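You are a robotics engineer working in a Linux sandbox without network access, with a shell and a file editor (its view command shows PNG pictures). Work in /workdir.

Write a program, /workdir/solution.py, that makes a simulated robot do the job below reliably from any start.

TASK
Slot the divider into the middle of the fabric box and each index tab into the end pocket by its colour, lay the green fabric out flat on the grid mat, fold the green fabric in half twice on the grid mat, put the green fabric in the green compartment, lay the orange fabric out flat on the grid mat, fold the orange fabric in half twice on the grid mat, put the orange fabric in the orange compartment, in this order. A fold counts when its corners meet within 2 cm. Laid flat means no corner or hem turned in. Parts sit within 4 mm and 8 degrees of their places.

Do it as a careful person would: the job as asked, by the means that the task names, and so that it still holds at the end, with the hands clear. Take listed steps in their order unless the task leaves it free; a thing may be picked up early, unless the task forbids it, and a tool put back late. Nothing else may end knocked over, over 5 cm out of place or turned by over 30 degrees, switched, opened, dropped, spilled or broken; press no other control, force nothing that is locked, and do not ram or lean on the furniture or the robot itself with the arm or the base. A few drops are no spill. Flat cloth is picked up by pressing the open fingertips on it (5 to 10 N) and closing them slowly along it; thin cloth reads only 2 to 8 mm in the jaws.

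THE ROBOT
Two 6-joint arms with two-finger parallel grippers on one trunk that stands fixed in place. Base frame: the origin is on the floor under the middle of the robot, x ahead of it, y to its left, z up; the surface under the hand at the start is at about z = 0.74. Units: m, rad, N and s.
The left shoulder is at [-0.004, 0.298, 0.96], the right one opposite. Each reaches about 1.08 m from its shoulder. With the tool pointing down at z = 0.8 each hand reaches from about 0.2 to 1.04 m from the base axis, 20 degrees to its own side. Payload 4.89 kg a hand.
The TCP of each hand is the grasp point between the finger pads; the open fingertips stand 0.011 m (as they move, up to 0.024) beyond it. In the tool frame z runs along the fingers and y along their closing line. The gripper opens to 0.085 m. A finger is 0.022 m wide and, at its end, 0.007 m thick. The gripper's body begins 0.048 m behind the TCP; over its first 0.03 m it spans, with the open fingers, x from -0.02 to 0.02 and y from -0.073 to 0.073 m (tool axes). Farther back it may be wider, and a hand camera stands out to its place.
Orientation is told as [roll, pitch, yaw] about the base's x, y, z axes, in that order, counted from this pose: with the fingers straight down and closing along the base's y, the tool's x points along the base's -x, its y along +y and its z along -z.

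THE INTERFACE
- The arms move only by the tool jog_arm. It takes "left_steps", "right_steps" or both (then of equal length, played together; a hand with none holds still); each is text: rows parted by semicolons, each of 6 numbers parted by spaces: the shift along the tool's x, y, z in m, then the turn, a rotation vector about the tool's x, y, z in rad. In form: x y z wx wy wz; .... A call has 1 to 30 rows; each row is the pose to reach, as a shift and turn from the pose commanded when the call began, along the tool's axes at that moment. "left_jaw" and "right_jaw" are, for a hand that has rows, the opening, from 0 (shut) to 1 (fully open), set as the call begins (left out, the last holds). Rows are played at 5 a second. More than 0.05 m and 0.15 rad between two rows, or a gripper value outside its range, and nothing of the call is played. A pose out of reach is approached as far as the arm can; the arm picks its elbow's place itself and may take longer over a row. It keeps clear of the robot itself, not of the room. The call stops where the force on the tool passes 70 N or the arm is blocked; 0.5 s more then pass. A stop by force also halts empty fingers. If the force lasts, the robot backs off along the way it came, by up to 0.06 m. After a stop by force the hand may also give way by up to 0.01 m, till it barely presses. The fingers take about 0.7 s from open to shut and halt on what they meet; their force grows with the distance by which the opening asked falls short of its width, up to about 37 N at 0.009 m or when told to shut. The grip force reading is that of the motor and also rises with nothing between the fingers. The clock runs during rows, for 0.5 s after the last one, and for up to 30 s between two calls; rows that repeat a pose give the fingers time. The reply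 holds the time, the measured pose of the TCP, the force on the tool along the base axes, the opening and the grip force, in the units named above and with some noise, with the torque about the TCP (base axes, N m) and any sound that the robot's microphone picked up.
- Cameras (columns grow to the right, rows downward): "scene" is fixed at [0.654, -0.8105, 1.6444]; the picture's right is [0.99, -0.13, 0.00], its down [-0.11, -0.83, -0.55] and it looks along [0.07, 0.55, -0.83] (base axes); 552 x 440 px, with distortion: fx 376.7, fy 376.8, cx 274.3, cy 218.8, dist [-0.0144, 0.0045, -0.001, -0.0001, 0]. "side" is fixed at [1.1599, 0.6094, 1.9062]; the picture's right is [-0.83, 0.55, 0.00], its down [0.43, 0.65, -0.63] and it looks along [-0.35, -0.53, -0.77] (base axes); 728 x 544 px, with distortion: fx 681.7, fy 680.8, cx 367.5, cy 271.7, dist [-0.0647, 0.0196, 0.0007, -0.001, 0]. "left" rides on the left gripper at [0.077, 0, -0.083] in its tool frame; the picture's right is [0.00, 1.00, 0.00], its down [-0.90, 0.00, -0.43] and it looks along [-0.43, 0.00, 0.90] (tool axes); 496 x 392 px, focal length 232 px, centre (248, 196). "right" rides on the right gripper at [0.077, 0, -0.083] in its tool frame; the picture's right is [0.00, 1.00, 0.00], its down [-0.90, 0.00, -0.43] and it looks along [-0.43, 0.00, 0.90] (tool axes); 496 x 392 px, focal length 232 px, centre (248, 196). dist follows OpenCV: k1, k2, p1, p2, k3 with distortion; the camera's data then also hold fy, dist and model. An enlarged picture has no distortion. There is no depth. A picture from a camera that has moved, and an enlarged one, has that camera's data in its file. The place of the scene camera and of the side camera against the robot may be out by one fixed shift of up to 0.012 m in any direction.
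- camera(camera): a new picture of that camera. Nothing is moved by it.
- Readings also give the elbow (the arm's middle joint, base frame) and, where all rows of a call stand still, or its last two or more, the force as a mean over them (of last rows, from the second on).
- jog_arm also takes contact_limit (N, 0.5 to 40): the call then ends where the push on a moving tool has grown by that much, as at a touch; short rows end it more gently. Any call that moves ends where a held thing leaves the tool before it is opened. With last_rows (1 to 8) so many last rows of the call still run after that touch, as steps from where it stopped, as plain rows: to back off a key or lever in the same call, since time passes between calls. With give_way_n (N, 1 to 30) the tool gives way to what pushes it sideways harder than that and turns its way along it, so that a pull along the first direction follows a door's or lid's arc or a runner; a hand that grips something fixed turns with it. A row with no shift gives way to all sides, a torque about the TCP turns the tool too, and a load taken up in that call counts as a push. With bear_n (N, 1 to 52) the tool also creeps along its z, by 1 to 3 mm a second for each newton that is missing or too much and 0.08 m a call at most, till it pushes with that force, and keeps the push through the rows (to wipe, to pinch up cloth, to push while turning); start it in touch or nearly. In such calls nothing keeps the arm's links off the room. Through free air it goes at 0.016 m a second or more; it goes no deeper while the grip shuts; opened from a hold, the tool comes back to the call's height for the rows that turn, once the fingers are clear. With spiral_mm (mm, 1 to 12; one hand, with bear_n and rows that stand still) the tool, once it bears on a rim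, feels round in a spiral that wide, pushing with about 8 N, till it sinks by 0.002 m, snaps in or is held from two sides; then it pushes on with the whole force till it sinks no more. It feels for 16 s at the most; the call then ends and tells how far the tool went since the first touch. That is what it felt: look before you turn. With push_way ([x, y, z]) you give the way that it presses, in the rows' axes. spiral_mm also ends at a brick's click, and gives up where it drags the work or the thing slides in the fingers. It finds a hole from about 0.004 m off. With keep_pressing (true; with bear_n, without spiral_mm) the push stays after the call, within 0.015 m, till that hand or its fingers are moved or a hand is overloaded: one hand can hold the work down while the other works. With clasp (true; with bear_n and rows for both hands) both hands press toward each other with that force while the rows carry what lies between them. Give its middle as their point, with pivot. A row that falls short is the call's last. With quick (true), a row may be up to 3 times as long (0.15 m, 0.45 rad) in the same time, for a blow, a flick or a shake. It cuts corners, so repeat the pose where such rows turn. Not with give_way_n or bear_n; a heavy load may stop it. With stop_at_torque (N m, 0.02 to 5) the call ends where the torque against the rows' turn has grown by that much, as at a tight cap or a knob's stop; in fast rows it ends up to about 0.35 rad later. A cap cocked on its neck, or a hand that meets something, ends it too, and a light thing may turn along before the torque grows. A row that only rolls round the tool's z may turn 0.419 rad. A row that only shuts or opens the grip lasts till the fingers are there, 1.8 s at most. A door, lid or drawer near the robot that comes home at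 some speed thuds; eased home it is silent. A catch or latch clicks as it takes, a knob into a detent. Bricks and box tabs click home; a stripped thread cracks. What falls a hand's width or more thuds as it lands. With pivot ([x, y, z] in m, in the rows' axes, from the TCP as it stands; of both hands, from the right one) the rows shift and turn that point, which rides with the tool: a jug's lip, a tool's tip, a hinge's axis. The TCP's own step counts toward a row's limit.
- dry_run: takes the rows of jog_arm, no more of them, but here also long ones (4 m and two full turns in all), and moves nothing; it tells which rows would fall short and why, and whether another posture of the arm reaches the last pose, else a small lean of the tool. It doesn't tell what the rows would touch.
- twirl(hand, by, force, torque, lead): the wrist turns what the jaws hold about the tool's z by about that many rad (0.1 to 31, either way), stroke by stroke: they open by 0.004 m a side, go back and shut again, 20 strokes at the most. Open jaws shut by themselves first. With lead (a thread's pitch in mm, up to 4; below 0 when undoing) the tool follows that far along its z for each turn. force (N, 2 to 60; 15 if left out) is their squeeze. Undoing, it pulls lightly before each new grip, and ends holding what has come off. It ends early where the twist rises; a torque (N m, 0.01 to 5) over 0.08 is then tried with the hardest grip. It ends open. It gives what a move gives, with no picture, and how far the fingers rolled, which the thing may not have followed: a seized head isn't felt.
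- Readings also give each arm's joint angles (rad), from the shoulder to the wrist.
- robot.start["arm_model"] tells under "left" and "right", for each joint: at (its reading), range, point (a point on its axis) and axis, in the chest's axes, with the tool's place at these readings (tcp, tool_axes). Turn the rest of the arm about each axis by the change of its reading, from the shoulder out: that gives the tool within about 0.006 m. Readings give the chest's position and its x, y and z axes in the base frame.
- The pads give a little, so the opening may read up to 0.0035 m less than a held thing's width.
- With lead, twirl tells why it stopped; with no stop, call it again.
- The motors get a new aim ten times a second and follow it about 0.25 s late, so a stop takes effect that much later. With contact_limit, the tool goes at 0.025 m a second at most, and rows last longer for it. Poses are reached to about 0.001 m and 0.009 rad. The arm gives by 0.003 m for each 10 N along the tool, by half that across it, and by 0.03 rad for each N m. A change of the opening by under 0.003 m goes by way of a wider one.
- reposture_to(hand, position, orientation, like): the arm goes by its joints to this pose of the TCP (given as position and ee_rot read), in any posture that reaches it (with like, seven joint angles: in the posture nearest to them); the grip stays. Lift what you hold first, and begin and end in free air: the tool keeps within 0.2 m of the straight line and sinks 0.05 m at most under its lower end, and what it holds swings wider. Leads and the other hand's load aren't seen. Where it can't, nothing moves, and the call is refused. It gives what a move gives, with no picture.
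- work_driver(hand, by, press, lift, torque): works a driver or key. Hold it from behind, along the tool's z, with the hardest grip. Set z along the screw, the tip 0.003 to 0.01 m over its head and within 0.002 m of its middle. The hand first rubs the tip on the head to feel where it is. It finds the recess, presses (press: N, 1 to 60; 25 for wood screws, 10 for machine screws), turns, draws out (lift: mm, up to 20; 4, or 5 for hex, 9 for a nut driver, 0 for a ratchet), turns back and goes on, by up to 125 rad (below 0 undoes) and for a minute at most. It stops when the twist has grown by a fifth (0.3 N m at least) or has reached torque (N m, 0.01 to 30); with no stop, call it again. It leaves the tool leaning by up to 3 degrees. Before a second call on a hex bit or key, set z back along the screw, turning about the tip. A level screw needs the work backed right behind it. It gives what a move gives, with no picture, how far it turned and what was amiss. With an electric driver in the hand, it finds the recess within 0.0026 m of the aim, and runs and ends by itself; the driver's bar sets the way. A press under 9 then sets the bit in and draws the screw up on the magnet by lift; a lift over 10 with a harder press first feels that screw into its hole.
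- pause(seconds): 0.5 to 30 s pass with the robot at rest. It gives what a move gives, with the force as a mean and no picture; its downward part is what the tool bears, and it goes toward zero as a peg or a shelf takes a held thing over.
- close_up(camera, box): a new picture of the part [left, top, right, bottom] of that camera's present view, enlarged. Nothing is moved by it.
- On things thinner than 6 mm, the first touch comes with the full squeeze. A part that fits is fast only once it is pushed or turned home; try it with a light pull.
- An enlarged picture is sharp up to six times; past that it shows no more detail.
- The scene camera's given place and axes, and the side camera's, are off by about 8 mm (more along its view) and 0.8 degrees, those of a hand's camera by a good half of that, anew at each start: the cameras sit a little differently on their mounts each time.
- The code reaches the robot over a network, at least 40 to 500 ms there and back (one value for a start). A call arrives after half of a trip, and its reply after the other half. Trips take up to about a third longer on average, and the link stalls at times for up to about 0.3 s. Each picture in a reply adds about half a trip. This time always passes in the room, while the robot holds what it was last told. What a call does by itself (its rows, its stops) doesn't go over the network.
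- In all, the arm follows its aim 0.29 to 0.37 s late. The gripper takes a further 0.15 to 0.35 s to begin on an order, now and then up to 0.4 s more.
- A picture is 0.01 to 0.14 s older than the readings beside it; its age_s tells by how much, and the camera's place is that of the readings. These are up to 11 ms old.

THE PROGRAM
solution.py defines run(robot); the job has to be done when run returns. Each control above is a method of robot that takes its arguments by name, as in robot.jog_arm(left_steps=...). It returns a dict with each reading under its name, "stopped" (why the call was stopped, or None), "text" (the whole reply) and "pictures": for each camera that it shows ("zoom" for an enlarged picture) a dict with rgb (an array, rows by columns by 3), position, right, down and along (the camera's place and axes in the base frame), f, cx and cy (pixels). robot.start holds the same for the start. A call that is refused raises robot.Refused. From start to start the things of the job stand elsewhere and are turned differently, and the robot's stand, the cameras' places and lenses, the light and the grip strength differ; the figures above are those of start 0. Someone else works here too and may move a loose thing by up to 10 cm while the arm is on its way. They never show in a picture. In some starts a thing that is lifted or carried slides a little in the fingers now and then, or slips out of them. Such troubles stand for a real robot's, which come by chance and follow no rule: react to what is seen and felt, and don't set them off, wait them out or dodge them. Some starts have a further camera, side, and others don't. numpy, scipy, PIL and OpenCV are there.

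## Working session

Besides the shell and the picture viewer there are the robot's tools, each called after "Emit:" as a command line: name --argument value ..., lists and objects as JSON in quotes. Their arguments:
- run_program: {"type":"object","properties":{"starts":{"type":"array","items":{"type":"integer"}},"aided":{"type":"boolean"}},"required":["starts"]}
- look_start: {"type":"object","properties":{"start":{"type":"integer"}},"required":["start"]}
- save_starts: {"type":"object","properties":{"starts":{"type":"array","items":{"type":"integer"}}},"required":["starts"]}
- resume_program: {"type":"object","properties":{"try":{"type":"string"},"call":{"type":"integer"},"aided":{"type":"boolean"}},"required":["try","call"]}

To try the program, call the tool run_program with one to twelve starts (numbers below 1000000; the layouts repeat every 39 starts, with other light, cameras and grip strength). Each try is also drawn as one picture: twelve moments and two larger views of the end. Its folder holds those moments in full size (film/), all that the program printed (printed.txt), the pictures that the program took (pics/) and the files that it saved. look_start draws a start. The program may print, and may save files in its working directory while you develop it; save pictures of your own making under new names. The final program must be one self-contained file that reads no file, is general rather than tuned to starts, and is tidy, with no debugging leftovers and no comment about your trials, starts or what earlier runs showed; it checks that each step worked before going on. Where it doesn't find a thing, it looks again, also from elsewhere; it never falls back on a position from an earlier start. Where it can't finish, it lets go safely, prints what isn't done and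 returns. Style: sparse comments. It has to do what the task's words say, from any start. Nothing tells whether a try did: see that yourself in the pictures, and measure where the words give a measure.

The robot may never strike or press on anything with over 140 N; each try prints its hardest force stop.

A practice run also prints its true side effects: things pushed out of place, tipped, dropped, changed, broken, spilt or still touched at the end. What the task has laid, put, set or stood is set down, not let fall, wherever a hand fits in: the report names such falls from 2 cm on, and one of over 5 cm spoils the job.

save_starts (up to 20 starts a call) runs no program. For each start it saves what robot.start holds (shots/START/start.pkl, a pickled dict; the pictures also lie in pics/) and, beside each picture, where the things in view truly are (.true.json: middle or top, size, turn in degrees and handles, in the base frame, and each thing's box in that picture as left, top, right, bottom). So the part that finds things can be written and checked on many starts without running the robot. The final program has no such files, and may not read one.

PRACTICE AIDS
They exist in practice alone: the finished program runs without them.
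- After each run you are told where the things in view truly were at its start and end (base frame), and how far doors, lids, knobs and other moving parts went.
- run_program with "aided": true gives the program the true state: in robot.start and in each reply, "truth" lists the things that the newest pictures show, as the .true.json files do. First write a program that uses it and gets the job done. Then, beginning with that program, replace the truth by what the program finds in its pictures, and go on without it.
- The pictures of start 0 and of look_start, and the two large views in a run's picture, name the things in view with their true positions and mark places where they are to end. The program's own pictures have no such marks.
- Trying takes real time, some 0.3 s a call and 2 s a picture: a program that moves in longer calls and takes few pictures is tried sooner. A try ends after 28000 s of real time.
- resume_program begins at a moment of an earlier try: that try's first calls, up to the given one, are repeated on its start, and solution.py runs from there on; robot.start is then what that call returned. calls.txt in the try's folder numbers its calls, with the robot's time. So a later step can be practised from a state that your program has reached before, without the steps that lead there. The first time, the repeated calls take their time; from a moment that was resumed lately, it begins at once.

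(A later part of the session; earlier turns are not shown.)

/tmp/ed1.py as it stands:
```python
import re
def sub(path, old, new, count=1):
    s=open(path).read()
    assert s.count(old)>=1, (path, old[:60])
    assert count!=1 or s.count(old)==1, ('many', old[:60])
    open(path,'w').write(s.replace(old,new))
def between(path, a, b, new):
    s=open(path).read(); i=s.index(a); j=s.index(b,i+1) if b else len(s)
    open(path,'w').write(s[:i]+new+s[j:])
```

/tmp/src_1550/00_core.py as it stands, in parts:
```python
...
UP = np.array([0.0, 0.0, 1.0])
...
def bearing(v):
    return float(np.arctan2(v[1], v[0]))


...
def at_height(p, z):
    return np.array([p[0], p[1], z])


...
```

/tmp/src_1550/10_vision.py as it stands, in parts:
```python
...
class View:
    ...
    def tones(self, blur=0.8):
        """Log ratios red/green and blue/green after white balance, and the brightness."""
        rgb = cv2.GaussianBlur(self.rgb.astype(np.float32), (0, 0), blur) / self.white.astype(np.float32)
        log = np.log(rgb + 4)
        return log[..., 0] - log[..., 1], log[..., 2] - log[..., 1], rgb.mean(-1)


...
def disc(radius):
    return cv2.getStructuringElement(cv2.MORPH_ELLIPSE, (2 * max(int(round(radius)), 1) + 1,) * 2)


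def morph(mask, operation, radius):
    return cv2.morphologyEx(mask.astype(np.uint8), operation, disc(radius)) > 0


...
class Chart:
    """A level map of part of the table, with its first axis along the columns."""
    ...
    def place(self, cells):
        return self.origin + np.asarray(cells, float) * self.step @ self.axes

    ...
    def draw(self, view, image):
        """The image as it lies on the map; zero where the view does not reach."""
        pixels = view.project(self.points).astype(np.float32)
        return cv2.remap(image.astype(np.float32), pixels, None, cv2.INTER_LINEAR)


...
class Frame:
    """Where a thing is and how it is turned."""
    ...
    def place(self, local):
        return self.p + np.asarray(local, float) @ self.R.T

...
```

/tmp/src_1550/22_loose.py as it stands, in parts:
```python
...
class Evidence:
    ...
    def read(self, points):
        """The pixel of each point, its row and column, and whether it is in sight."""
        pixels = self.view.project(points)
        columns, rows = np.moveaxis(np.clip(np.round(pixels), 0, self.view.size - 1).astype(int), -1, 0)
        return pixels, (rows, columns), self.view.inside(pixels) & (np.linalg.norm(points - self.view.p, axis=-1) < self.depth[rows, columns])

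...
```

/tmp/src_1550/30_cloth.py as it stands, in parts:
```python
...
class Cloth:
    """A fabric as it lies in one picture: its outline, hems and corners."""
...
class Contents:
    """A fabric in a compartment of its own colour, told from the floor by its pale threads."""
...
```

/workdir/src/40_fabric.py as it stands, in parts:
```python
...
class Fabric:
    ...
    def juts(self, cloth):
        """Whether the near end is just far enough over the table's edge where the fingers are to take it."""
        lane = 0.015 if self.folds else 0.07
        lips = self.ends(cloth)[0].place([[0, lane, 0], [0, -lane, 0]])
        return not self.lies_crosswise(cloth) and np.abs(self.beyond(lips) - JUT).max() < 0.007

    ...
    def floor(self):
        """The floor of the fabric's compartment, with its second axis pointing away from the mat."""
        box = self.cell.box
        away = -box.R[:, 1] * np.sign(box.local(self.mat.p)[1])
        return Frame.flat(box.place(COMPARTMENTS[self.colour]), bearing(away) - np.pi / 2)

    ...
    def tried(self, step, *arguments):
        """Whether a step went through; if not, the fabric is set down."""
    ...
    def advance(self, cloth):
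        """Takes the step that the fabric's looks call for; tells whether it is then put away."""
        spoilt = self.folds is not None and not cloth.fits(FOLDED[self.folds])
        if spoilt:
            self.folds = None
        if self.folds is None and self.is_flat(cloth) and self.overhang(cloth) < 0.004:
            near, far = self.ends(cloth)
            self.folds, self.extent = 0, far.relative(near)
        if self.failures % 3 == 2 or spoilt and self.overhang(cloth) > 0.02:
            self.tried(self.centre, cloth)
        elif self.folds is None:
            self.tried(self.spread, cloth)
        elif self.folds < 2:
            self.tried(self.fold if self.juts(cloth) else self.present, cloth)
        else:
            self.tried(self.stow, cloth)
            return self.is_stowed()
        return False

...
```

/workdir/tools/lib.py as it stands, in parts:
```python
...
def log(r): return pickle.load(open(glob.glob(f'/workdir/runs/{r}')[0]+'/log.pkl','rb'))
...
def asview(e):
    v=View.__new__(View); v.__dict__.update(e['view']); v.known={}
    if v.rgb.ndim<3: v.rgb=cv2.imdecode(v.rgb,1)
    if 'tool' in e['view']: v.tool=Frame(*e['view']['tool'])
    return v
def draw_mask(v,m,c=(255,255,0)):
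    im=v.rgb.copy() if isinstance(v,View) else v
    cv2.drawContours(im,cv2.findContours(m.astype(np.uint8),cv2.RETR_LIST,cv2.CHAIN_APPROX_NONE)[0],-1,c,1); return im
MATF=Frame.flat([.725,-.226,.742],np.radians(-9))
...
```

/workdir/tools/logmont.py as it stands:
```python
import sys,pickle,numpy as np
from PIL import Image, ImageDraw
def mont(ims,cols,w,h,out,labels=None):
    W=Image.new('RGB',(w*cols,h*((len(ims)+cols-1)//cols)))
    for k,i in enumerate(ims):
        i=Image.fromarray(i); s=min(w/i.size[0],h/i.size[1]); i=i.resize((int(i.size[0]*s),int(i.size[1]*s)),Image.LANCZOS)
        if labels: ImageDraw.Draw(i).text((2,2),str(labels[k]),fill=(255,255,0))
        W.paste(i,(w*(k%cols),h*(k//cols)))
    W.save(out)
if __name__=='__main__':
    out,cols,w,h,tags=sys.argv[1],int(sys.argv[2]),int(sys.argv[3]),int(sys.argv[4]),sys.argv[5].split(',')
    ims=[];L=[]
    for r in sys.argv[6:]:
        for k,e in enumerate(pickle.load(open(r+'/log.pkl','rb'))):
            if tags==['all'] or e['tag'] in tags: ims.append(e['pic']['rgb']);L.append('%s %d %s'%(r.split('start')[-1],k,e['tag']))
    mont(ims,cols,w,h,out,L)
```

```bash
cd /workdir; cat > /tmp/e41.py <<'E'
exec(open('/tmp/ed1.py').read())
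F='src/40_fabric.py'
sub(F,'''        elif self.folds < 2:
            self.tried(self.fold if self.juts(cloth) else self.present, cloth)
''','''        elif not self.juts(cloth):
            self.tried(self.present, cloth)
        elif self.folds < 2:
            self.tried(self.fold, cloth)
''')
E
python /tmp/e41.py; sh mk.sh; python tools/fakefold.py 0 3 5 7| grep -v -E "FOLD[01]|cloth"
```

```text
[32 35 #8] clamped True None 2.0/1.20 2.0/0.99
[56 79 #14] clamped True None 2.0/1.20
[65 94 #17] FOLD2 green [ 2. -0.  1.  4.] True [[33, -20], [31, 100], [-89, 101], [-89, -20]]
[76 110 #20] FOLD2 green [ 4. -1.  3.  3.] True [[-88, -14], [-91, 107], [-212, 102], [-208, -16]]
[81 120 #21] clamped True None 2.0/1.20
[82 123 #21] watch hang 2.0
[84 128 #22] watch over 2.0
[87 133 #23] watch down 2.0
[92 140 #25] STOWED green None None [0. 0.] 1.00 True

[32 35 #8] clamped True None 2.0/1.20 2.0/0.99
[56 79 #14] clamped True None 2.0/1.20
[65 94 #17] FOLD2 orange [ 2. -1.  2.  4.] True [[32, -20], [33, 100], [-88, 100], [-88, -20]]
[76 110 #20] FOLD2 orange [ 4. -1.  3.  2.] True [[-88, -14], [-91, 107], [-211, 102], [-209, -16]]
[81 120 #21] clamped True None 2.0/1.20
[82 123 #21] watch hang 2.0
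[84 128 #22] watch over 2.0
[87 133 #23] watch down 2.0
[92 140 #25] STOWED orange None None [0. 0.] 1.00 True

[32 35 #8] clamped True None 2.0/1.20 2.0/0.99
[56 79 #14] clamped True None 2.0/1.20
[65 94 #17] FOLD2 orange [ 3. -1.  1.  3.] True [[31, -20], [33, 100], [-89, 100], [-88, -20]]
[76 110 #20] FOLD2 orange [ 3. -1.  4.  2.] True [[-87, -14], [-92, 107], [-212, 103], [-208, -16]]
[81 120 #21] clamped True None 2.0/1.20
[82 123 #21] watch hang 2.0
[84 128 #22] watch over 2.0
[87 133 #23] watch down 2.0
[92 140 #25] STOWED orange None None [0. 0.] 1.00 True

[32 35 #8] clamped True None 2.0/1.20 2.0/0.99
[56 79 #14] clamped True None 2.0/1.20
[65 94 #17] FOLD2 orange [ 2. -0.  1.  4.] True [[33, -20], [31, 100], [-89, 100], [-89, -20]]
[76 110 #20] FOLD2 orange [ 3. -1.  3.  3.] True [[-88, -14], [-91, 107], [-212, 102], [-208, -16]]
[81 120 #21] clamped True None 2.0/1.20
[82 123 #21] watch hang 2.0
[84 128 #22] watch over 2.0
[87 133 #23] watch down 2.0
[92 140 #25] STOWED orange None None [0. 0.] 1.00 True
```

Emit:
run_program --starts '[140,141,142,143,144,145,146,147,148,149,150,151]' --aided true

```text
start 140: the program ran to its end; ended at 447 s after 231 calls; force stops 0; side effects: none; picture: runs/032_start140/film.png
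truly, at the start (base frame, m): divider middle [1.003, -0.222, 0.779], turned -98.0 degrees; green index tab middle [0.952, -0.265, 0.774], turned -98.0 degrees; orange index tab middle [0.966, -0.166, 0.774], turned -98.0 degrees; green fabric middle [0.62, -0.487, 0.755]; grid mat top [0.725, -0.226, 0.74], turned -99.0 degrees; green compartment top [0.719, 0.069, 0.746], turned -99.0 degrees; orange fabric middle [0.807, -0.548, 0.756]; orange compartment top [0.891, 0.042, 0.746], turned -99.0 degrees; fabric box middle [0.805, 0.055, 0.765], turned -99.0 degrees
truly, at the end (base frame, m): divider middle [1.003, -0.222, 0.779], turned -98.0 degrees; green index tab middle [0.952, -0.265, 0.774], turned -98.0 degrees; orange index tab middle [0.966, -0.166, 0.774], turned -98.0 degrees; green fabric middle [0.884, 0.049, 0.75]; grid mat top [0.725, -0.226, 0.74], turned -99.0 degrees; green compartment top [0.719, 0.069, 0.746], turned -99.0 degrees; orange fabric middle [0.807, -0.548, 0.756]; orange compartment top [0.891, 0.042, 0.746], turned -99.0 degrees; fabric box middle [0.805, 0.055, 0.765], turned -99.0 degrees; hat bobble middle [0.576, 0.332, 0.749], turned -99.0 degrees; divider block middle [0.981, -0.219, 0.75], turned -98.0 degrees; doll bodice middle [0.655, 0.319, 0.758], turned -119.0 degrees; doll hat middle [0.743, 0.3, 0.748], turned -99.0 degrees; doll shoe middle [0.596, 0.419, 0.747], turned -129.0 degrees; striped doll stocking middle [0.677, 0.397, 0.758], turned -99.0 degrees

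start 141: the program ran to its end; ended at 422 s after 190 calls; force stops 0; side effects: none; picture: runs/032_start141/film.png
truly, at the start (base frame, m): divider middle [0.976, -0.211, 0.779], turned -133.0 degrees; green index tab middle [0.91, -0.218, 0.774], turned -133.0 degrees; orange index tab middle [0.977, -0.144, 0.774], turned -133.0 degrees; green fabric middle [0.621, -0.487, 0.755]; grid mat top [0.725, -0.226, 0.74], turned -99.0 degrees; green compartment top [0.719, 0.069, 0.746], turned -99.0 degrees; orange fabric middle [0.807, -0.548, 0.756]; orange compartment top [0.891, 0.042, 0.746], turned -99.0 degrees; fabric box middle [0.805, 0.055, 0.765], turned -99.0 degrees; yellow doll t-shirt middle [0.694, -0.855, 0.761]; doll bodice middle [0.655, 0.319, 0.758], turned -119.0 degrees
truly, at the end (base frame, m): divider middle [0.976, -0.211, 0.779], turned -133.0 degrees; green index tab middle [0.909, -0.217, 0.774], turned -133.0 degrees; orange index tab middle [0.977, -0.144, 0.774], turned -133.0 degrees; green fabric middle [0.724, 0.078, 0.75]; grid mat top [0.725, -0.226, 0.74], turned -99.0 degrees; green compartment top [0.719, 0.069, 0.746], turned -99.0 degrees; orange fabric middle [0.807, -0.548, 0.756]; orange compartment top [0.891, 0.042, 0.746], turned -99.0 degrees; fabric box middle [0.805, 0.055, 0.765], turned -99.0 degrees; doll hat middle [0.743, 0.3, 0.748], turned -99.0 degrees; doll bodice middle [0.655, 0.319, 0.758], turned -119.0 degrees; hat bobble middle [0.576, 0.332, 0.749], turned -99.0 degrees; doll flounce middle [0.761, 0.383, 0.747], turned -99.0 degrees; striped doll stocking middle [0.677, 0.397, 0.758], turned -99.0 degrees; doll shoe middle [0.596, 0.419, 0.747], turned -129.0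 degrees; divider block middle [0.96, -0.196, 0.75], turned -133.0 degrees

start 142: the program ran to its end; ended at 462 s after 209 calls; force stops 0; side effects: none; picture: runs/032_start142/film.png
truly, at the start (base frame, m): divider middle [1.001, -0.23, 0.779], turned -72.0 degrees; green index tab middle [0.974, -0.291, 0.774], turned -72.0 degrees; orange index tab middle [0.943, -0.196, 0.774], turned -72.0 degrees; green fabric middle [0.62, -0.487, 0.755]; grid mat top [0.725, -0.226, 0.74], turned -99.0 degrees; green compartment top [0.719, 0.069, 0.746], turned -99.0 degrees; orange fabric middle [0.807, -0.548, 0.756]; orange compartment top [0.891, 0.042, 0.746], turned -99.0 degrees; fabric box middle [0.805, 0.055, 0.765], turned -99.0 degrees; doll bodice middle [0.655, 0.319, 0.758], turned -119.0 degrees; hat bobble middle [0.576, 0.332, 0.749], turned -99.0 degrees; doll hat middle [0.743, 0.3, 0.748], turned -99.0 degrees
truly, at the end (base frame, m): divider middle [1.001, -0.23, 0.779], turned -72.0 degrees; green index tab middle [0.974, -0.291, 0.774], turned -72.0 degrees; orange index tab middle [0.943, -0.196, 0.774], turned -72.0 degrees; green fabric middle [0.888, 0.047, 0.75]; grid mat top [0.725, -0.226, 0.74], turned -99.0 degrees; green compartment top [0.719, 0.069, 0.746], turned -99.0 degrees; orange fabric middle [0.807, -0.548, 0.756]; orange compartment top [0.891, 0.042, 0.746], turned -99.0 degrees; fabric box middle [0.805, 0.055, 0.765], turned -99.0 degrees; hat bobble middle [0.576, 0.332, 0.749], turned -99.0 degrees; doll bodice middle [0.655, 0.319, 0.758], turned -119.0 degrees; divider block middle [0.98, -0.237, 0.75], turned -72.0 degrees; doll hat middle [0.743, 0.3, 0.748], turned -99.0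 degrees; doll shoe middle [0.596, 0.419, 0.747], turned -129.0 degrees; striped doll stocking middle [0.677, 0.397, 0.758], turned -99.0 degrees

start 143: the program ran to its end; ended at 435 s after 199 calls; force stops 0; side effects: none; picture: runs/032_start143/film.png
truly, at the start (base frame, m): divider middle [0.986, -0.192, 0.779], turned -116.0 degrees; green index tab middle [0.925, -0.218, 0.774], turned -116.0 degrees; orange index tab middle [0.969, -0.128, 0.774], turned -116.0 degrees; green fabric middle [0.62, -0.487, 0.755]; grid mat top [0.725, -0.226, 0.74], turned -99.0 degrees; green compartment top [0.719, 0.069, 0.746], turned -99.0 degrees; orange fabric middle [0.807, -0.548, 0.756]; orange compartment top [0.891, 0.042, 0.746], turned -99.0 degrees; fabric box middle [0.805, 0.055, 0.765], turned -99.0 degrees; doll bodice middle [0.655, 0.319, 0.758], turned -119.0 degrees; hat bobble middle [0.576, 0.332, 0.749], turned -99.0 degrees; doll hat middle [0.743, 0.3, 0.748], turned -99.0 degrees
truly, at the end (base frame, m): divider middle [0.986, -0.192, 0.779], turned -116.0 degrees; green index tab middle [0.925, -0.218, 0.774], turned -116.0 degrees; orange index tab middle [0.969, -0.128, 0.774], turned -116.0 degrees; green fabric middle [0.9, 0.048, 0.75]; grid mat top [0.725, -0.226, 0.74], turned -99.0 degrees; green compartment top [0.719, 0.069, 0.746], turned -99.0 degrees; orange fabric middle [0.807, -0.548, 0.756]; orange compartment top [0.891, 0.042, 0.746], turned -99.0 degrees; fabric box middle [0.805, 0.055, 0.765], turned -99.0 degrees; divider block middle [0.966, -0.182, 0.75], turned -116.0 degrees; hat bobble middle [0.576, 0.332, 0.749], turned -99.0 degrees; doll bodice middle [0.655, 0.319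, 0.758], turned -119.0 degrees; doll hat middle [0.743, 0.3, 0.748], turned -99.0 degrees; doll shoe middle [0.596, 0.419, 0.747], turned -129.0 degrees; striped doll stocking middle [0.677, 0.397, 0.758], turned -99.0 degrees

start 144: the program ran to its end; ended at 339 s after 186 calls; force stops 0; side effects: none; picture: runs/032_start144/film.png
truly, at the start (base frame, m): divider middle [0.978, -0.236, 0.779], turned -96.0 degrees; green index tab middle [0.929, -0.281, 0.774], turned -96.0 degrees; orange index tab middle [0.939, -0.182, 0.774], turned -96.0 degrees; green fabric middle [0.621, -0.487, 0.755]; grid mat top [0.725, -0.226, 0.74], turned -99.0 degrees; green compartment top [0.719, 0.069, 0.746], turned -99.0 degrees; orange fabric middle [0.807, -0.548, 0.756]; orange compartment top [0.891, 0.042, 0.746], turned -99.0 degrees; fabric box middle [0.805, 0.055, 0.765], turned -99.0 degrees; doll bodice middle [0.655, 0.319, 0.758], turned -119.0 degrees; doll hat middle [0.743, 0.3, 0.748], turned -99.0 degrees; hat bobble middle [0.576, 0.332, 0.749], turned -99.0 degrees; striped doll stocking middle [0.677, 0.397, 0.758], turned -99.0 degrees; doll flounce middle [0.761, 0.383, 0.747], turned -99.0 degrees; doll shoe middle [0.596, 0.419, 0.747], turned -129.0 degrees; yellow doll t-shirt middle [0.694, -0.855, 0.761]
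truly, at the end (base frame, m): divider middle [0.978, -0.236, 0.779], turned -96.0 degrees; green index tab middle [0.928, -0.281, 0.774], turned -96.0 degrees; orange index tab middle [0.938, -0.182, 0.774], turned -96.0 degrees; green fabric middle [0.713, 0.071, 0.75]; grid mat top [0.725, -0.226, 0.74], turned -99.0 degrees; green compartment top [0.719, 0.069, 0.746], turned -99.0 degrees; orange fabric middle [0.807, -0.548, 0.756]; orange compartment top [0.891, 0.042, 0.746], turned -99.0 degrees; fabric box middle [0.805, 0.055, 0.765], turned -99.0 degrees; doll hat middle [0.743, 0.3, 0.748], turned -99.0 degrees; doll bodice middle [0.655, 0.319, 0.758], turned -119.0 degrees; hat bobble middle [0.576, 0.332, 0.749], turned -99.0 degrees; doll flounce middle [0.761, 0.383, 0.747], turned -99.0 degrees; striped doll stocking middle [0.677, 0.397, 0.758], turned -99.0 degrees; doll shoe middle [0.596, 0.419, 0.747], turned -129.0 degrees

start 145: the program ran to its end; ended at 422 s after 206 calls; force stops 0; side effects: none; picture: runs/032_start145/film.png
truly, at the start (base frame, m): divider middle [0.981, -0.265, 0.779], turned -83.0 degrees; green index tab middle [0.944, -0.32, 0.774], turned -83.0 degrees; orange index tab middle [0.931, -0.221, 0.774], turned -83.0 degrees; green fabric middle [0.62, -0.487, 0.755]; grid mat top [0.725, -0.226, 0.74], turned -99.0 degrees; green compartment top [0.719, 0.069, 0.746], turned -99.0 degrees; orange fabric middle [0.807, -0.548, 0.756]; orange compartment top [0.891, 0.042, 0.746], turned -99.0 degrees; fabric box middle [0.805, 0.055, 0.765], turned -99.0 degrees; doll bodice middle [0.655, 0.319, 0.758], turned -119.0 degrees; hat bobble middle [0.576, 0.332, 0.749], turned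 -99.0 degrees; doll hat middle [0.743, 0.3, 0.748], turned -99.0 degrees
truly, at the end (base frame, m): divider middle [0.981, -0.265, 0.779], turned -83.0 degrees; green index tab middle [0.944, -0.32, 0.774], turned -83.0 degrees; orange index tab middle [0.931, -0.221, 0.774], turned -83.0 degrees; green fabric middle [0.901, 0.052, 0.75]; grid mat top [0.725, -0.226, 0.74], turned -99.0 degrees; green compartment top [0.719, 0.069, 0.746], turned -99.0 degrees; orange fabric middle [0.807, -0.548, 0.756]; orange compartment top [0.891, 0.042, 0.746], turned -99.0 degrees; fabric box middle [0.805, 0.055, 0.765], turned -99.0 degrees; hat bobble middle [0.576, 0.332, 0.749], turned -99.0 degrees; doll bodice middle [0.655, 0.319, 0.758], turned -119.0 degrees; doll hat middle [0.743, 0.3, 0.748], turned -99.0 degrees; divider block middle [0.959, -0.268, 0.75], turned -83.0 degrees; doll shoe middle [0.596, 0.419, 0.747], turned -129.0 degrees; striped doll stocking middle [0.677, 0.397, 0.758], turned -99.0 degrees

start 146: the program ran to its end; ended at 298 s after 153 calls; force stops 0; side effects: none; picture: runs/032_start146/film.png
truly, at the start (base frame, m): divider middle [0.947, -0.285, 0.779], turned -114.0 degrees; green index tab middle [0.886, -0.313, 0.774], turned -114.0 degrees; orange index tab middle [0.927, -0.221, 0.774], turned -114.0 degrees; green fabric middle [0.621, -0.487, 0.755]; grid mat top [0.725, -0.226, 0.74], turned -99.0 degrees; green compartment top [0.719, 0.069, 0.746], turned -99.0 degrees; orange fabric middle [0.807, -0.548, 0.756]; orange compartment top [0.891, 0.042, 0.746], turned -99.0 degrees; fabric box middle [0.805, 0.055, 0.765], turned -99.0 degrees; doll bodice middle [0.655, 0.319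, 0.758], turned -119.0 degrees; doll hat middle [0.743, 0.3, 0.748], turned -99.0 degrees; hat bobble middle [0.576, 0.332, 0.749], turned -99.0 degrees
truly, at the end (base frame, m): divider middle [0.947, -0.285, 0.779], turned -114.0 degrees; green index tab middle [0.886, -0.313, 0.774], turned -114.0 degrees; orange index tab middle [0.927, -0.221, 0.774], turned -114.0 degrees; green fabric middle [0.896, 0.044, 0.749]; grid mat top [0.725, -0.226, 0.74], turned -99.0 degrees; green compartment top [0.719, 0.069, 0.746], turned -99.0 degrees; orange fabric middle [0.807, -0.548, 0.756]; orange compartment top [0.891, 0.042, 0.746], turned -99.0 degrees; fabric box middle [0.805, 0.055, 0.765], turned -99.0 degrees; hat bobble middle [0.576, 0.332, 0.749], turned -99.0 degrees; doll bodice middle [0.655, 0.319, 0.758], turned -119.0 degrees; doll hat middle [0.743, 0.3, 0.748], turned -99.0 degrees; divider block middle [0.927, -0.276, 0.75], turned -114.0 degrees; doll shoe middle [0.596, 0.419, 0.747], turned -129.0 degrees; striped doll stocking middle [0.677, 0.397, 0.758], turned -99.0 degrees

start 147: the program ran to its end; ended at 408 s after 211 calls; force stops 0; side effects: none; picture: runs/032_start147/film.png
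truly, at the start (base frame, m): divider middle [0.947, -0.305, 0.779], turned -93.0 degrees; green index tab middle [0.901, -0.353, 0.774], turned -93.0 degrees; orange index tab middle [0.905, -0.253, 0.774], turned -93.0 degrees; green fabric middle [0.62, -0.487, 0.755]; grid mat top [0.725, -0.226, 0.74], turned -99.0 degrees; green compartment top [0.719, 0.069, 0.746], turned -99.0 degrees; orange fabric middle [0.807, -0.548, 0.756]; orange compartment top [0.891, 0.042, 0.746], turned -99.0 degrees; fabric box middle [0.805, 0.055, 0.765], turned -99.0 degrees; doll bodice middle [0.655, 0.319, 0.758], turned -119.0 degrees; doll hat middle [0.743, 0.3, 0.748], turned -99.0 degrees; hat bobble middle [0.576, 0.332, 0.749], turned -99.0 degrees; striped doll stocking middle [0.677, 0.397, 0.758], turned -99.0 degrees; doll flounce middle [0.761, 0.383, 0.747], turned -99.0 degrees
truly, at the end (base frame, m): divider middle [0.947, -0.305, 0.779], turned -93.0 degrees; green index tab middle [0.901, -0.353, 0.774], turned -93.0 degrees; orange index tab middle [0.905, -0.253, 0.774], turned -93.0 degrees; green fabric middle [0.716, 0.071, 0.75]; grid mat top [0.725, -0.226, 0.74], turned -99.0 degrees; green compartment top [0.719, 0.069, 0.746], turned -99.0 degrees; orange fabric middle [0.807, -0.548, 0.756]; orange compartment top [0.891, 0.042, 0.746], turned -99.0 degrees; fabric box middle [0.805, 0.055, 0.765], turned -99.0 degrees; doll hat middle [0.743, 0.3, 0.748], turned -99.0 degrees; doll bodice middle [0.655, 0.319, 0.758], turned -119.0 degrees; hat bobble middle [0.576, 0.332, 0.749], turned -99.0 degrees; doll flounce middle [0.761, 0.383, 0.747], turned -99.0 degrees; striped doll stocking middle [0.677, 0.397, 0.758], turned -99.0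 degrees; doll shoe middle [0.596, 0.419, 0.747], turned -129.0 degrees

start 148: the program ran to its end; ended at 293 s after 154 calls; force stops 0; side effects: none; picture: runs/032_start148/film.png
truly, at the start (base frame, m): divider middle [1.007, -0.194, 0.779], turned -138.0 degrees; green index tab middle [0.94, -0.195, 0.774], turned -138.0 degrees; orange index tab middle [1.014, -0.127, 0.774], turned -138.0 degrees; green fabric middle [0.62, -0.487, 0.755]; grid mat top [0.725, -0.226, 0.74], turned -99.0 degrees; green compartment top [0.719, 0.069, 0.746], turned -99.0 degrees; orange fabric middle [0.807, -0.548, 0.756]; orange compartment top [0.891, 0.042, 0.746], turned -99.0 degrees; doll head middle [0.611, 0.523, 0.756], turned -69.0 degrees; doll shoe middle [0.596, 0.419, 0.747], turned -129.0 degrees; hat bobble middle [0.576, 0.332, 0.749], turned -99.0 degrees; doll shoe middle [0.629, 0.628, 0.747], turned -74.0 degrees; striped doll stocking middle [0.677, 0.397, 0.758], turned -99.0 degrees; doll bodice middle [0.655, 0.319, 0.758], turned -119.0 degrees; striped doll stocking middle [0.713, 0.624, 0.758], turned -99.0 degrees; doll plinth middle [0.735, 0.504, 0.783], turned -99.0 degrees
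truly, at the end (base frame, m): divider middle [1.007, -0.194, 0.779], turned -138.0 degrees; green index tab middle [0.94, -0.195, 0.774], turned -138.0 degrees; orange index tab middle [1.014, -0.127, 0.774], turned -138.0 degrees; green fabric middle [0.894, 0.054, 0.749]; grid mat top [0.725, -0.226, 0.74], turned -99.0 degrees; green compartment top [0.719, 0.069, 0.746], turned -99.0 degrees; orange fabric middle [0.807, -0.548, 0.756]; orange compartment top [0.891, 0.042, 0.746], turned -99.0 degrees; fabric box middle [0.805, 0.055, 0.765], turned -99.0 degrees; divider block middle [0.992, -0.177, 0.75], turned -138.0 degrees; hat bobble middle [0.576, 0.332, 0.749], turned -99.0 degrees; doll bodice middle [0.655, 0.319, 0.758], turned -119.0 degrees; doll hat middle [0.743, 0.3, 0.748], turned -99.0 degrees; doll shoe middle [0.596, 0.419, 0.747], turned -129.0 degrees; striped doll stocking middle [0.677, 0.397, 0.758], turned -99.0 degrees

start 149: the program ran to its end; ended at 406 s after 186 calls; force stops 0; side effects: none; picture: runs/032_start149/film.png
truly, at the start (base frame, m): divider middle [0.953, -0.295, 0.779], turned -118.0 degrees; green index tab middle [0.891, -0.319, 0.774], turned -118.0 degrees; orange index tab middle [0.938, -0.23, 0.774], turned -118.0 degrees; green fabric middle [0.621, -0.487, 0.755]; grid mat top [0.725, -0.226, 0.74], turned -99.0 degrees; green compartment top [0.719, 0.069, 0.746], turned -99.0 degrees; orange fabric middle [0.807, -0.548, 0.756]; orange compartment top [0.891, 0.042, 0.746], turned -99.0 degrees; fabric box middle [0.805, 0.055, 0.765], turned -99.0 degrees
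truly, at the end (base frame, m): divider middle [0.953, -0.295, 0.779], turned -118.0 degrees; green index tab middle [0.891, -0.319, 0.774], turned -118.0 degrees; orange index tab middle [0.938, -0.23, 0.774], turned -118.0 degrees; green fabric middle [0.9, 0.055, 0.75]; grid mat top [0.725, -0.226, 0.74], turned -99.0 degrees; green compartment top [0.719, 0.069, 0.746], turned -99.0 degrees; orange fabric middle [0.807, -0.548, 0.756]; orange compartment top [0.891, 0.042, 0.746], turned -99.0 degrees; fabric box middle [0.805, 0.055, 0.765], turned -99.0 degrees; hat bobble middle [0.576, 0.332, 0.749], turned -99.0 degrees; doll bodice middle [0.655, 0.319, 0.758], turned -119.0 degrees; doll hat middle [0.743, 0.3, 0.748], turned -99.0 degrees; divider block middle [0.934, -0.285, 0.75], turned -118.0 degrees; doll shoe middle [0.596, 0.419, 0.747], turned -129.0 degrees; striped doll stocking middle [0.677, 0.397, 0.758], turned -99.0 degrees

start 150: the program ran to its end; ended at 362 s after 204 calls; force stops 0; side effects: none; picture: runs/032_start150/film.png
truly, at the start (base frame, m): divider middle [0.966, -0.216, 0.779], turned -91.0 degrees; green index tab middle [0.921, -0.265, 0.774], turned -91.0 degrees; orange index tab middle [0.923, -0.165, 0.774], turned -91.0 degrees; green fabric middle [0.62, -0.487, 0.755]; grid mat top [0.725, -0.226, 0.74], turned -99.0 degrees; green compartment top [0.719, 0.069, 0.746], turned -99.0 degrees; orange fabric middle [0.807, -0.548, 0.756]; orange compartment top [0.891, 0.042, 0.746], turned -99.0 degrees; fabric box middle [0.805, 0.055, 0.765], turned -99.0 degrees; doll bodice middle [0.655, 0.319, 0.758], turned -119.0 degrees; hat bobble middle [0.576, 0.332, 0.749], turned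 -99.0 degrees; doll hat middle [0.743, 0.3, 0.748], turned -99.0 degrees
truly, at the end (base frame, m): divider middle [0.966, -0.216, 0.779], turned -91.0 degrees; green index tab middle [0.921, -0.265, 0.774], turned -91.0 degrees; orange index tab middle [0.923, -0.165, 0.774], turned -91.0 degrees; green fabric middle [0.72, 0.08, 0.75]; grid mat top [0.725, -0.226, 0.74], turned -99.0 degrees; green compartment top [0.719, 0.069, 0.746], turned -99.0 degrees; orange fabric middle [0.807, -0.548, 0.756]; orange compartment top [0.891, 0.042, 0.746], turned -99.0 degrees; fabric box middle [0.805, 0.055, 0.765], turned -99.0 degrees; doll hat middle [0.743, 0.3, 0.748], turned -99.0 degrees; doll bodice middle [0.655, 0.319, 0.758], turned -119.0 degrees; hat bobble middle [0.576, 0.332, 0.749], turned -99.0 degrees; doll flounce middle [0.761, 0.383, 0.747], turned -99.0 degrees; striped doll stocking middle [0.677, 0.397, 0.758], turned -99.0 degrees; doll shoe middle [0.596, 0.419, 0.747], turned -129.0 degrees; divider block middle [0.944, -0.216, 0.75], turned -91.0 degrees

start 151: the program ran to its end; ended at 333 s after 186 calls; force stops 0; side effects: none; picture: runs/032_start151/film.png
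truly, at the start (base frame, m): divider middle [0.947, -0.293, 0.779], turned -91.0 degrees; green index tab middle [0.902, -0.343, 0.774], turned -91.0 degrees; orange index tab middle [0.903, -0.243, 0.774], turned -91.0 degrees; green fabric middle [0.621, -0.487, 0.755]; grid mat top [0.725, -0.226, 0.74], turned -99.0 degrees; green compartment top [0.719, 0.069, 0.746], turned -99.0 degrees; orange fabric middle [0.807, -0.548, 0.756]; orange compartment top [0.891, 0.042, 0.746], turned -99.0 degrees; fabric box middle [0.805, 0.055, 0.765], turned -99.0 degrees; doll bodice middle [0.655, 0.319, 0.758], turned -119.0 degrees; hat bobble middle [0.576, 0.332, 0.749], turned -99.0 degrees; doll hat middle [0.743, 0.3, 0.748], turned -99.0 degrees
truly, at the end (base frame, m): divider middle [0.947, -0.293, 0.779], turned -91.0 degrees; green index tab middle [0.902, -0.343, 0.774], turned -91.0 degrees; orange index tab middle [0.903, -0.243, 0.774], turned -91.0 degrees; green fabric middle [0.902, 0.055, 0.749]; grid mat top [0.725, -0.226, 0.74], turned -99.0 degrees; green compartment top [0.719, 0.069, 0.746], turned -99.0 degrees; orange fabric middle [0.807, -0.548, 0.756]; orange compartment top [0.891, 0.042, 0.746], turned -99.0 degrees; fabric box middle [0.805, 0.056, 0.765], turned -99.0 degrees; hat bobble middle [0.576, 0.332, 0.749], turned -99.0 degrees; doll bodice middle [0.655, 0.319, 0.758], turned -119.0 degrees; doll hat middle [0.743, 0.3, 0.748], turned -99.0 degrees; divider block middle [0.925, -0.293, 0.75], turned -91.0 degrees; doll shoe middle [0.596, 0.419, 0.747], turned -129.0 degrees; striped doll stocking middle [0.677, 0.397, 0.758], turned -99.0 degrees
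```

```bash
cd /workdir; for n in 140 141 142 143 144 145 146 147 148 149 150 151; do echo "=== $n"; grep -E 'FOLD[12]|TROUB|LOST|OFF|watch hang' runs/032_start$n/notes.txt | cut -c1-125 | sed 's/green //'; done; cat > tools/s32.py <<'E'
from lib import *
# s32.py run starts : packet on the mat, at the brink and stowed
ims=[];lab=[];W=int(os.environ.get('W',210))
for n in sys.argv[2:]:
    L=log(sys.argv[1]+'_start'+n)
    for j,e in enumerate(L):
        if e['tag']=='look_in' and 'floor' in e:
            S=[i for i in range(j) if L[i]['tag']=='survey'][-int(os.environ.get('K',2)):]
            for i in S:
                v=asview(L[i]); c=Cloth(v,e['colour'],MATF.place([-.08,.04,.002])).middle
                ch=Chart(at_height(c,.745),(.085,.085),.085/(W//2),np.radians(81)); ims.append(ch.draw(v,v.rgb).astype(np.uint8)[::-1]); lab.append(n)
            v=asview(e); ch=Chart(e['floor'][0]+.005*UP,(.085,.085),.085/(W//2),np.radians(-9)); ims.append(ch.draw(v,v.rgb).astype(np.uint8)[::-1]); lab.append('')
ims=[np.clip(i*(190/np.percentile(i,99)),0,255).astype(np.uint8) for i in ims]
mont(ims,int(os.environ.get('C',9)),W,W,'../view/a.png',lab)
E
cd tools; python s32.py 032 140 141 142 143 144 145 146 147 148 149 150 151
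```

```text
=== 140
[41 66 #14] TROUBLE the pinch missed the fabric
[181 347 #41] FOLD1 [ 4.  3.  5. 30.] True [[36, -76], [28, 165], [-93, 165], [-85, -81]]
[192 367 #44] FOLD1 [ 5.  5.  6. 30.] True [[30, -28], [39, 95], [-203, 108], [-209, -15]]
[205 396 #47] FOLD2 [ 0.  4.  7. 30.] True [[41, -30], [45, 91], [-79, 107], [-83, -20]]
[216 413 #50] FOLD2 [ 5.  3.  6. 28.] True [[-90, -27], [-85, 98], [-209, 107], [-212, -10]]
[222 428 #51] watch hang 2.9
=== 141
[140 304 #33] FOLD1 [-0.  4.  5. 12.] True [[25, -100], [40, 145], [-82, 158], [-93, -88]]
[151 328 #36] FOLD1 [ 5.  4.  7. 11.] True [[26, -19], [37, 100], [-206, 101], [-214, -20]]
[164 362 #39] FOLD2 [ 3. 11. 12. 18.] True [[49, -19], [38, 110], [-82, 106], [-84, -19]]
[175 382 #42] FOLD2 [ 3. 11. 12. 17.] True [[-80, -17], [-90, 115], [-212, 104], [-205, -15]]
[181 400 #43] watch hang 2.4
=== 142
[41 82 #14] TROUBLE the pinch missed the fabric
[159 346 #36] FOLD1 [ 2.  5.  4. 15.] True [[33, -64], [27, 179], [-96, 172], [-84, -72]]
[170 370 #39] FOLD1 [ 4.  6.  5. 17.] True [[34, -16], [33, 101], [-209, 111], [-211, -13]]
[183 402 #42] FOLD2 [ 0.  5.  5. 22.] True [[39, -19], [45, 103], [-79, 109], [-88, -17]]
[194 422 #45] FOLD2 [ 2.  4.  6. 21.] True [[-86, -15], [-85, 110], [-211, 106], [-210, -13]]
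[200 439 #46] watch hang 2.3
=== 143
[149 319 #32] FOLD1 [ 6.  8.  3. 14.] True [[25, -93], [35, 146], [-85, 161], [-98, -91]]
[160 342 #35] FOLD1 [ 1.  5.  3. 14.] True [[33, -30], [40, 93], [-204, 104], [-213, -13]]
[173 373 #38] FOLD2 [-2.  5.  3. 16.] True [[42, -32], [50, 94], [-75, 100], [-85, -24]]
[184 396 #41] FOLD2 [ 3.  4.  4. 15.] True [[-85, -14], [-84, 112], [-207, 104], [-208, -15]]
[190 413 #42] watch hang 3.1
=== 144
[42 65 #14] TROUBLE the pinch missed the fabric
[136 248 #34] FOLD1 [ 5.  6.  4. 13.] True [[38, -84], [31, 156], [-89, 158], [-85, -93]]
[147 267 #37] FOLD1 [ 3.  3.  3. 10.] True [[35, -17], [34, 105], [-208, 107], [-210, -12]]
[148 271 #37] OFF right 0.0082 0.009 None
[160 293 #40] FOLD2 [-2.  5.  4. 17.] True [[42, -16], [41, 108], [-84, 110], [-85, -15]]
[171 309 #43] FOLD2 [ 4.  6.  4. 15.] True [[-86, -22], [-87, 106], [-210, 105], [-210, -13]]
[177 323 #44] watch hang 3.3
[186 339 #47] OFF right 0.0098 0.007 None
=== 145
[156 313 #36] FOLD1 [ 1.  7.  5. 10.] True [[30, -70], [31, 174], [-86, 182], [-95, -67]]
[167 338 #39] FOLD1 [5. 6. 6. 8.] True [[29, -21], [34, 103], [-206, 102], [-215, -15]]
[180 367 #42] FOLD2 [-2.  4.  8. 18.] True [[41, -22], [42, 104], [-82, 107], [-85, -18]]
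[191 386 #45] FOLD2 [ 3.  7.  9. 16.] True [[-87, -20], [-90, 109], [-210, 106], [-209, -13]]
[197 402 #46] watch hang 2.9
=== 146
[103 196 #29] FOLD1 [ 6.  6.  4. 13.] True [[34, -66], [29, 174], [-88, 174], [-90, -71]]
[114 217 #32] FOLD1 [ 3.  4.  4. 11.] True [[32, -19], [37, 103], [-209, 108], [-210, -12]]
[127 245 #35] FOLD2 [ 1.  4.  3. 18.] True [[33, -19], [36, 102], [-87, 108], [-90, -18]]
[138 264 #38] FOLD2 [ 1.  1.  3. 18.] True [[-88, -16], [-86, 106], [-208, 106], [-209, -15]]
[144 279 #39] watch hang 3.2
=== 147
[38 69 #14] OFF left 0.0044 0.005 stopped in row 2 (left hand): the held thing left the tool; the commanded pose is now the m
[38 69 #14] OFF right 0.0034 0.005 stopped in row 2 (left hand): the held thing left the tool; the commanded pose is now the 
[43 76 #14] TROUBLE the pinch missed the fabric
[161 308 #36] FOLD1 [ 8.  5.  3. 13.] True [[36, -79], [33, 158], [-89, 163], [-84, -86]]
[172 328 #39] FOLD1 [ 5.  4.  6. 12.] True [[34, -18], [38, 101], [-202, 110], [-209, -12]]
[185 356 #42] FOLD2 [-2.  8.  5. 17.] True [[42, -23], [44, 102], [-79, 112], [-87, -12]]
[196 375 #45] FOLD2 [ 3.  4.  3. 17.] True [[-86, -22], [-86, 104], [-209, 106], [-210, -12]]
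[202 390 #46] watch hang 2.7
=== 148
[104 199 #26] FOLD1 [ 4.  3.  5. 11.] True [[35, -72], [30, 169], [-89, 167], [-86, -79]]
[115 218 #29] FOLD1 [ 1.  2.  4. 10.] True [[37, -18], [38, 103], [-206, 107], [-207, -11]]
[128 245 #32] FOLD2 [ 1.  4.  4. 19.] True [[42, -17], [42, 107], [-79, 108], [-84, -17]]
[139 261 #35] FOLD2 [ 3.  4.  4. 17.] True [[-89, -16], [-90, 110], [-210, 104], [-209, -15]]
[145 276 #36] watch hang 2.8
[154 293 #39] OFF right 0.0084 0.006 None
=== 149
[135 289 #33] FOLD1 [ 5.  3.  3. 14.] True [[28, -79], [32, 161], [-88, 171], [-89, -78]]
[147 316 #36] FOLD1 [ 3.  2.  6. 11.] True [[30, -20], [38, 96], [-205, 104], [-214, -16]]
[160 346 #39] FOLD2 [-1.  2.  6. 17.] True [[44, -24], [44, 101], [-79, 104], [-80, -19]]
[171 368 #42] FOLD2 [ 8.  7.  9. 16.] True [[-90, -25], [-88, 104], [-210, 105], [-211, -9]]
[177 385 #43] watch hang 2.9
=== 150
[154 268 #32] FOLD1 [ 1.  4.  7. 14.] True [[31, -80], [35, 163], [-88, 165], [-87, -83]]
[165 287 #35] FOLD1 [ 3.  4.  6. 14.] True [[32, -18], [36, 97], [-211, 104], [-212, -18]]
[178 315 #38] FOLD2 [-2.  5.  4. 22.] True [[45, -19], [47, 105], [-77, 104], [-82, -23]]
[189 331 #41] FOLD2 [ 2.  3.  4. 20.] True [[-86, -11], [-89, 114], [-213, 103], [-207, -17]]
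[195 345 #42] watch hang 2.4
=== 151
[136 240 #34] FOLD1 [ 3.  6.  5. 18.] True [[37, -76], [34, 165], [-85, 172], [-86, -73]]
[147 258 #37] FOLD1 [ 5.  4.  6. 14.] True [[30, -21], [38, 101], [-207, 102], [-210, -17]]
[160 284 #40] FOLD2 [ 5.  6.  6. 18.] True [[49, -22], [40, 104], [-77, 106], [-79, -20]]
[171 301 #43] FOLD2 [ 4.  7.  8. 11.] True [[-86, -20], [-91, 109], [-210, 105], [-207, -13]]
[177 316 #44] watch hang 2.3
```

View /workdir/view/a.png

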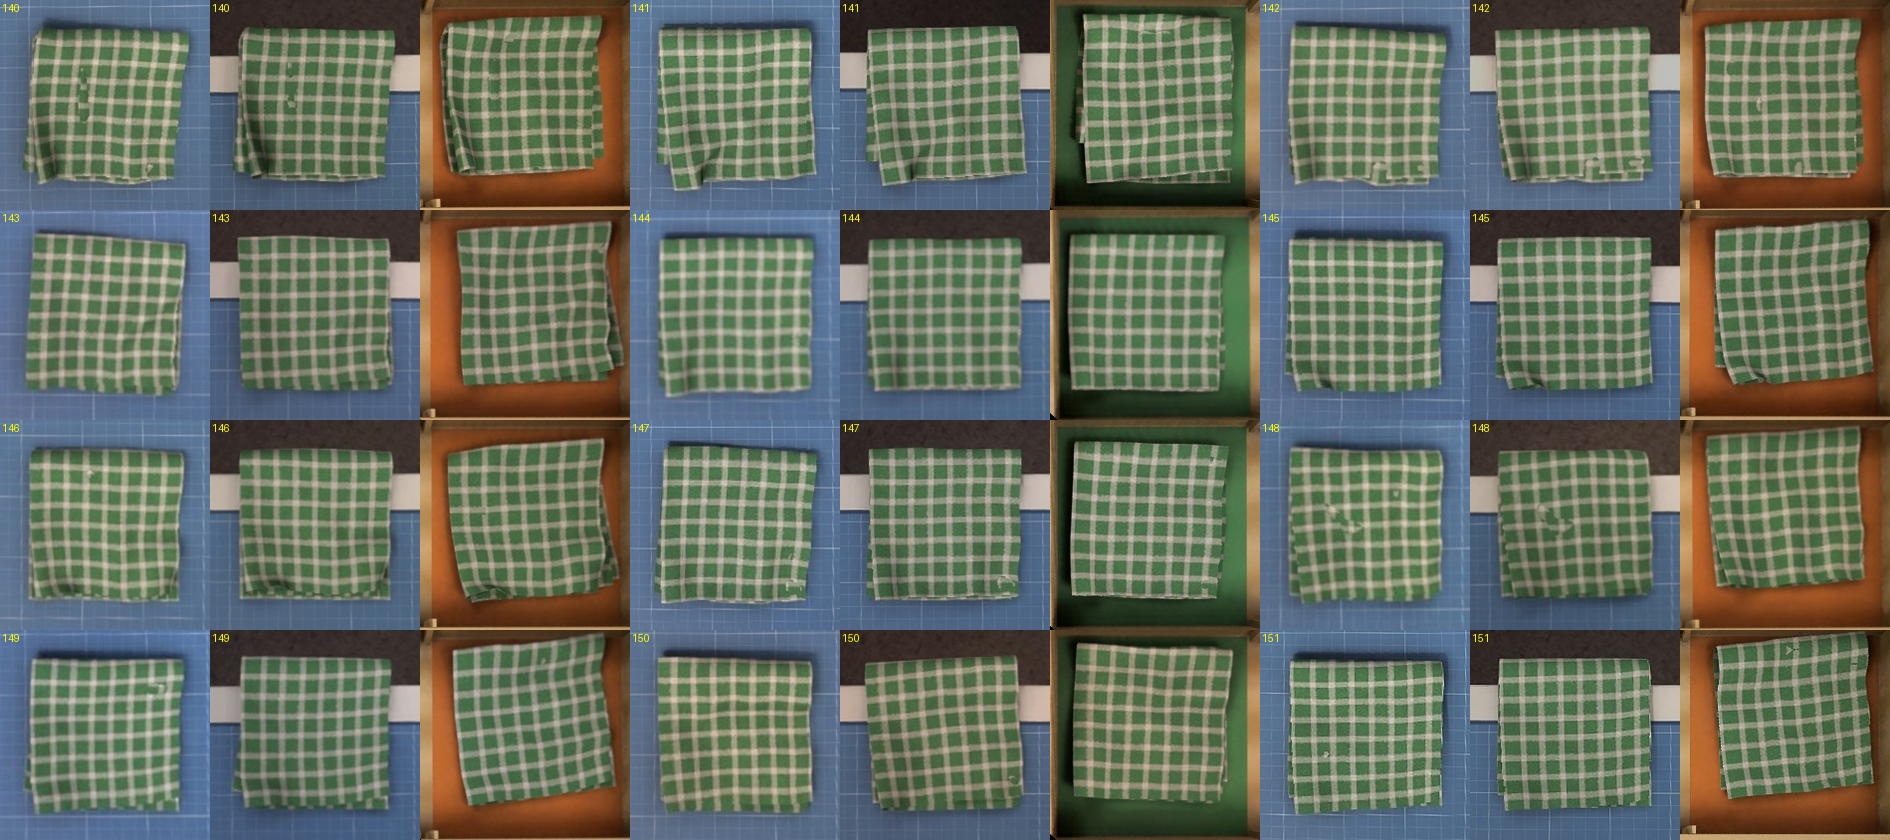

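```bash
cd /workdir/tools; cat > t_neat.py <<'E'
from lib import *
for r in sys.argv[1:]:
  for d in sorted(glob.glob('/workdir/runs/%s_start*'%r)):
    L=log(os.path.basename(d)); out=[]
    for j,e in enumerate(L):
        if e['tag']=='look_in' and 'floor' in e:
            view=asview(e); floor=Frame(*e['floor']); colour=e['colour']; c=Contents(view,colour,floor)
            if c.middle is None: continue
            chart = Chart(c.middle, (0.055, 0.055), 0.001, bearing(floor.R[:, 0]))
            ink = chart.draw(view, np.log(view.rgb[..., 2] + 4.0)); ink = cv2.GaussianBlur(ink, (0, 0), 1.0) - cv2.GaussianBlur(ink, (0, 0), 6.0)
            slope = (cv2.Sobel(ink, -1, 1, 0) + 1j * cv2.Sobel(ink, -1, 0, 1)); w=np.abs(slope)**2*np.exp(4j*np.angle(slope))
            out.append('%s %s %.2f reg %.2f'%(colour,(c.sides*1000).round(),c.fill,abs(w.sum())/np.abs(w).sum()))
    print(os.path.basename(d),' | '.join(out))
E
python t_neat.py 031 032
```

```text
031_start200 green [126. 135.] 0.87 reg 0.29
031_start201 green [121. 128.] 0.90 reg 0.34 | orange [128. 145.] 0.67 reg 0.63
031_start202 green [122. 127.] 0.90 reg 0.34 | orange [107. 132.] 0.81 reg 0.78
031_start203 green [125. 126.] 0.88 reg 0.29 | orange [132. 141.] 0.76 reg 0.48 | orange [130. 144.] 0.73 reg 0.58
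031_start204 green [123. 130.] 0.89 reg 0.31 | orange [114. 129.] 0.83 reg 0.94
031_start205 green [120. 128.] 0.89 reg 0.32 | orange [116. 133.] 0.88 reg 0.85
031_start206 green [123. 124.] 0.91 reg 0.35 | orange [115. 121.] 0.83 reg 0.86
031_start207 green [121. 126.] 0.91 reg 0.20 | orange [115. 125.] 0.85 reg 0.91
031_start208 green [120. 123.] 0.91 reg 0.35
031_start209 green [123. 130.] 0.93 reg 0.34 | orange [112. 128.] 0.85 reg 0.87
031_start210 green [122. 124.] 0.92 reg 0.38 | orange [117. 132.] 0.87 reg 0.88
031_start211 green [121. 123.] 0.92 reg 0.34
032_start140 green [119. 123.] 0.90 reg 0.32
032_start141 green [124. 136.] 0.93 reg 0.37
032_start142 green [119. 120.] 0.89 reg 0.35
032_start143 green [120. 122.] 0.87 reg 0.33
032_start144 green [126. 127.] 0.95 reg 0.36
032_start145 green [121. 121.] 0.86 reg 0.35
032_start146 green [117. 125.] 0.87 reg 0.34
032_start147 green [124. 126.] 0.95 reg 0.39
032_start148 green [115. 119.] 0.90 reg 0.33
032_start149 green [115. 119.] 0.89 reg 0.31
032_start150 green [124. 127.] 0.94 reg 0.35
032_start151 green [120. 121.] 0.88 reg 0.39
```

```bash
cd /workdir/tools; cat > t_neat2.py <<'E'
from lib import *
ims=[];lab=[]
for r in sys.argv[1:]:
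  for d in sorted(glob.glob('/workdir/runs/%s_start*'%r)):
    L=log(os.path.basename(d))
    for j,e in enumerate(L):
        if e['tag']=='look_in' and 'floor' in e and e['colour']=='orange':
            view=asview(e); floor=Frame(*e['floor']); colour=e['colour']; c=Contents(view,colour,floor)
            chart = Chart(floor.p + 0.008 * UP, (0.082, 0.086), 0.001, bearing(floor.R[:, 0]))
            red, blue, _ = view.tones()
            dye = chart.draw(view, red)
            pale = (np.abs(dye) < 0.2) & (chart.draw(view, np.abs(blue)) < 0.19) & (cv2.morphologyEx(dye, cv2.MORPH_BLACKHAT, disc(5)) > 0.1)
            m=morph(np.pad(morph(pale, cv2.MORPH_OPEN, 1), 20), cv2.MORPH_CLOSE, 10)[20:-20, 20:-20]
            im=chart.draw(view,view.rgb).astype(np.uint8); im[pale]=(0,0,255); im=draw_mask(im,m); ims.append(cv2.resize(im[::-1],None,fx=2,fy=2,interpolation=0)); lab.append(d[-3:]+' %.2f'%c.fill)
mont(ims,5,300,300,'../view/a.png',lab)
E
python t_neat2.py 031
```

```text
(no output)
```

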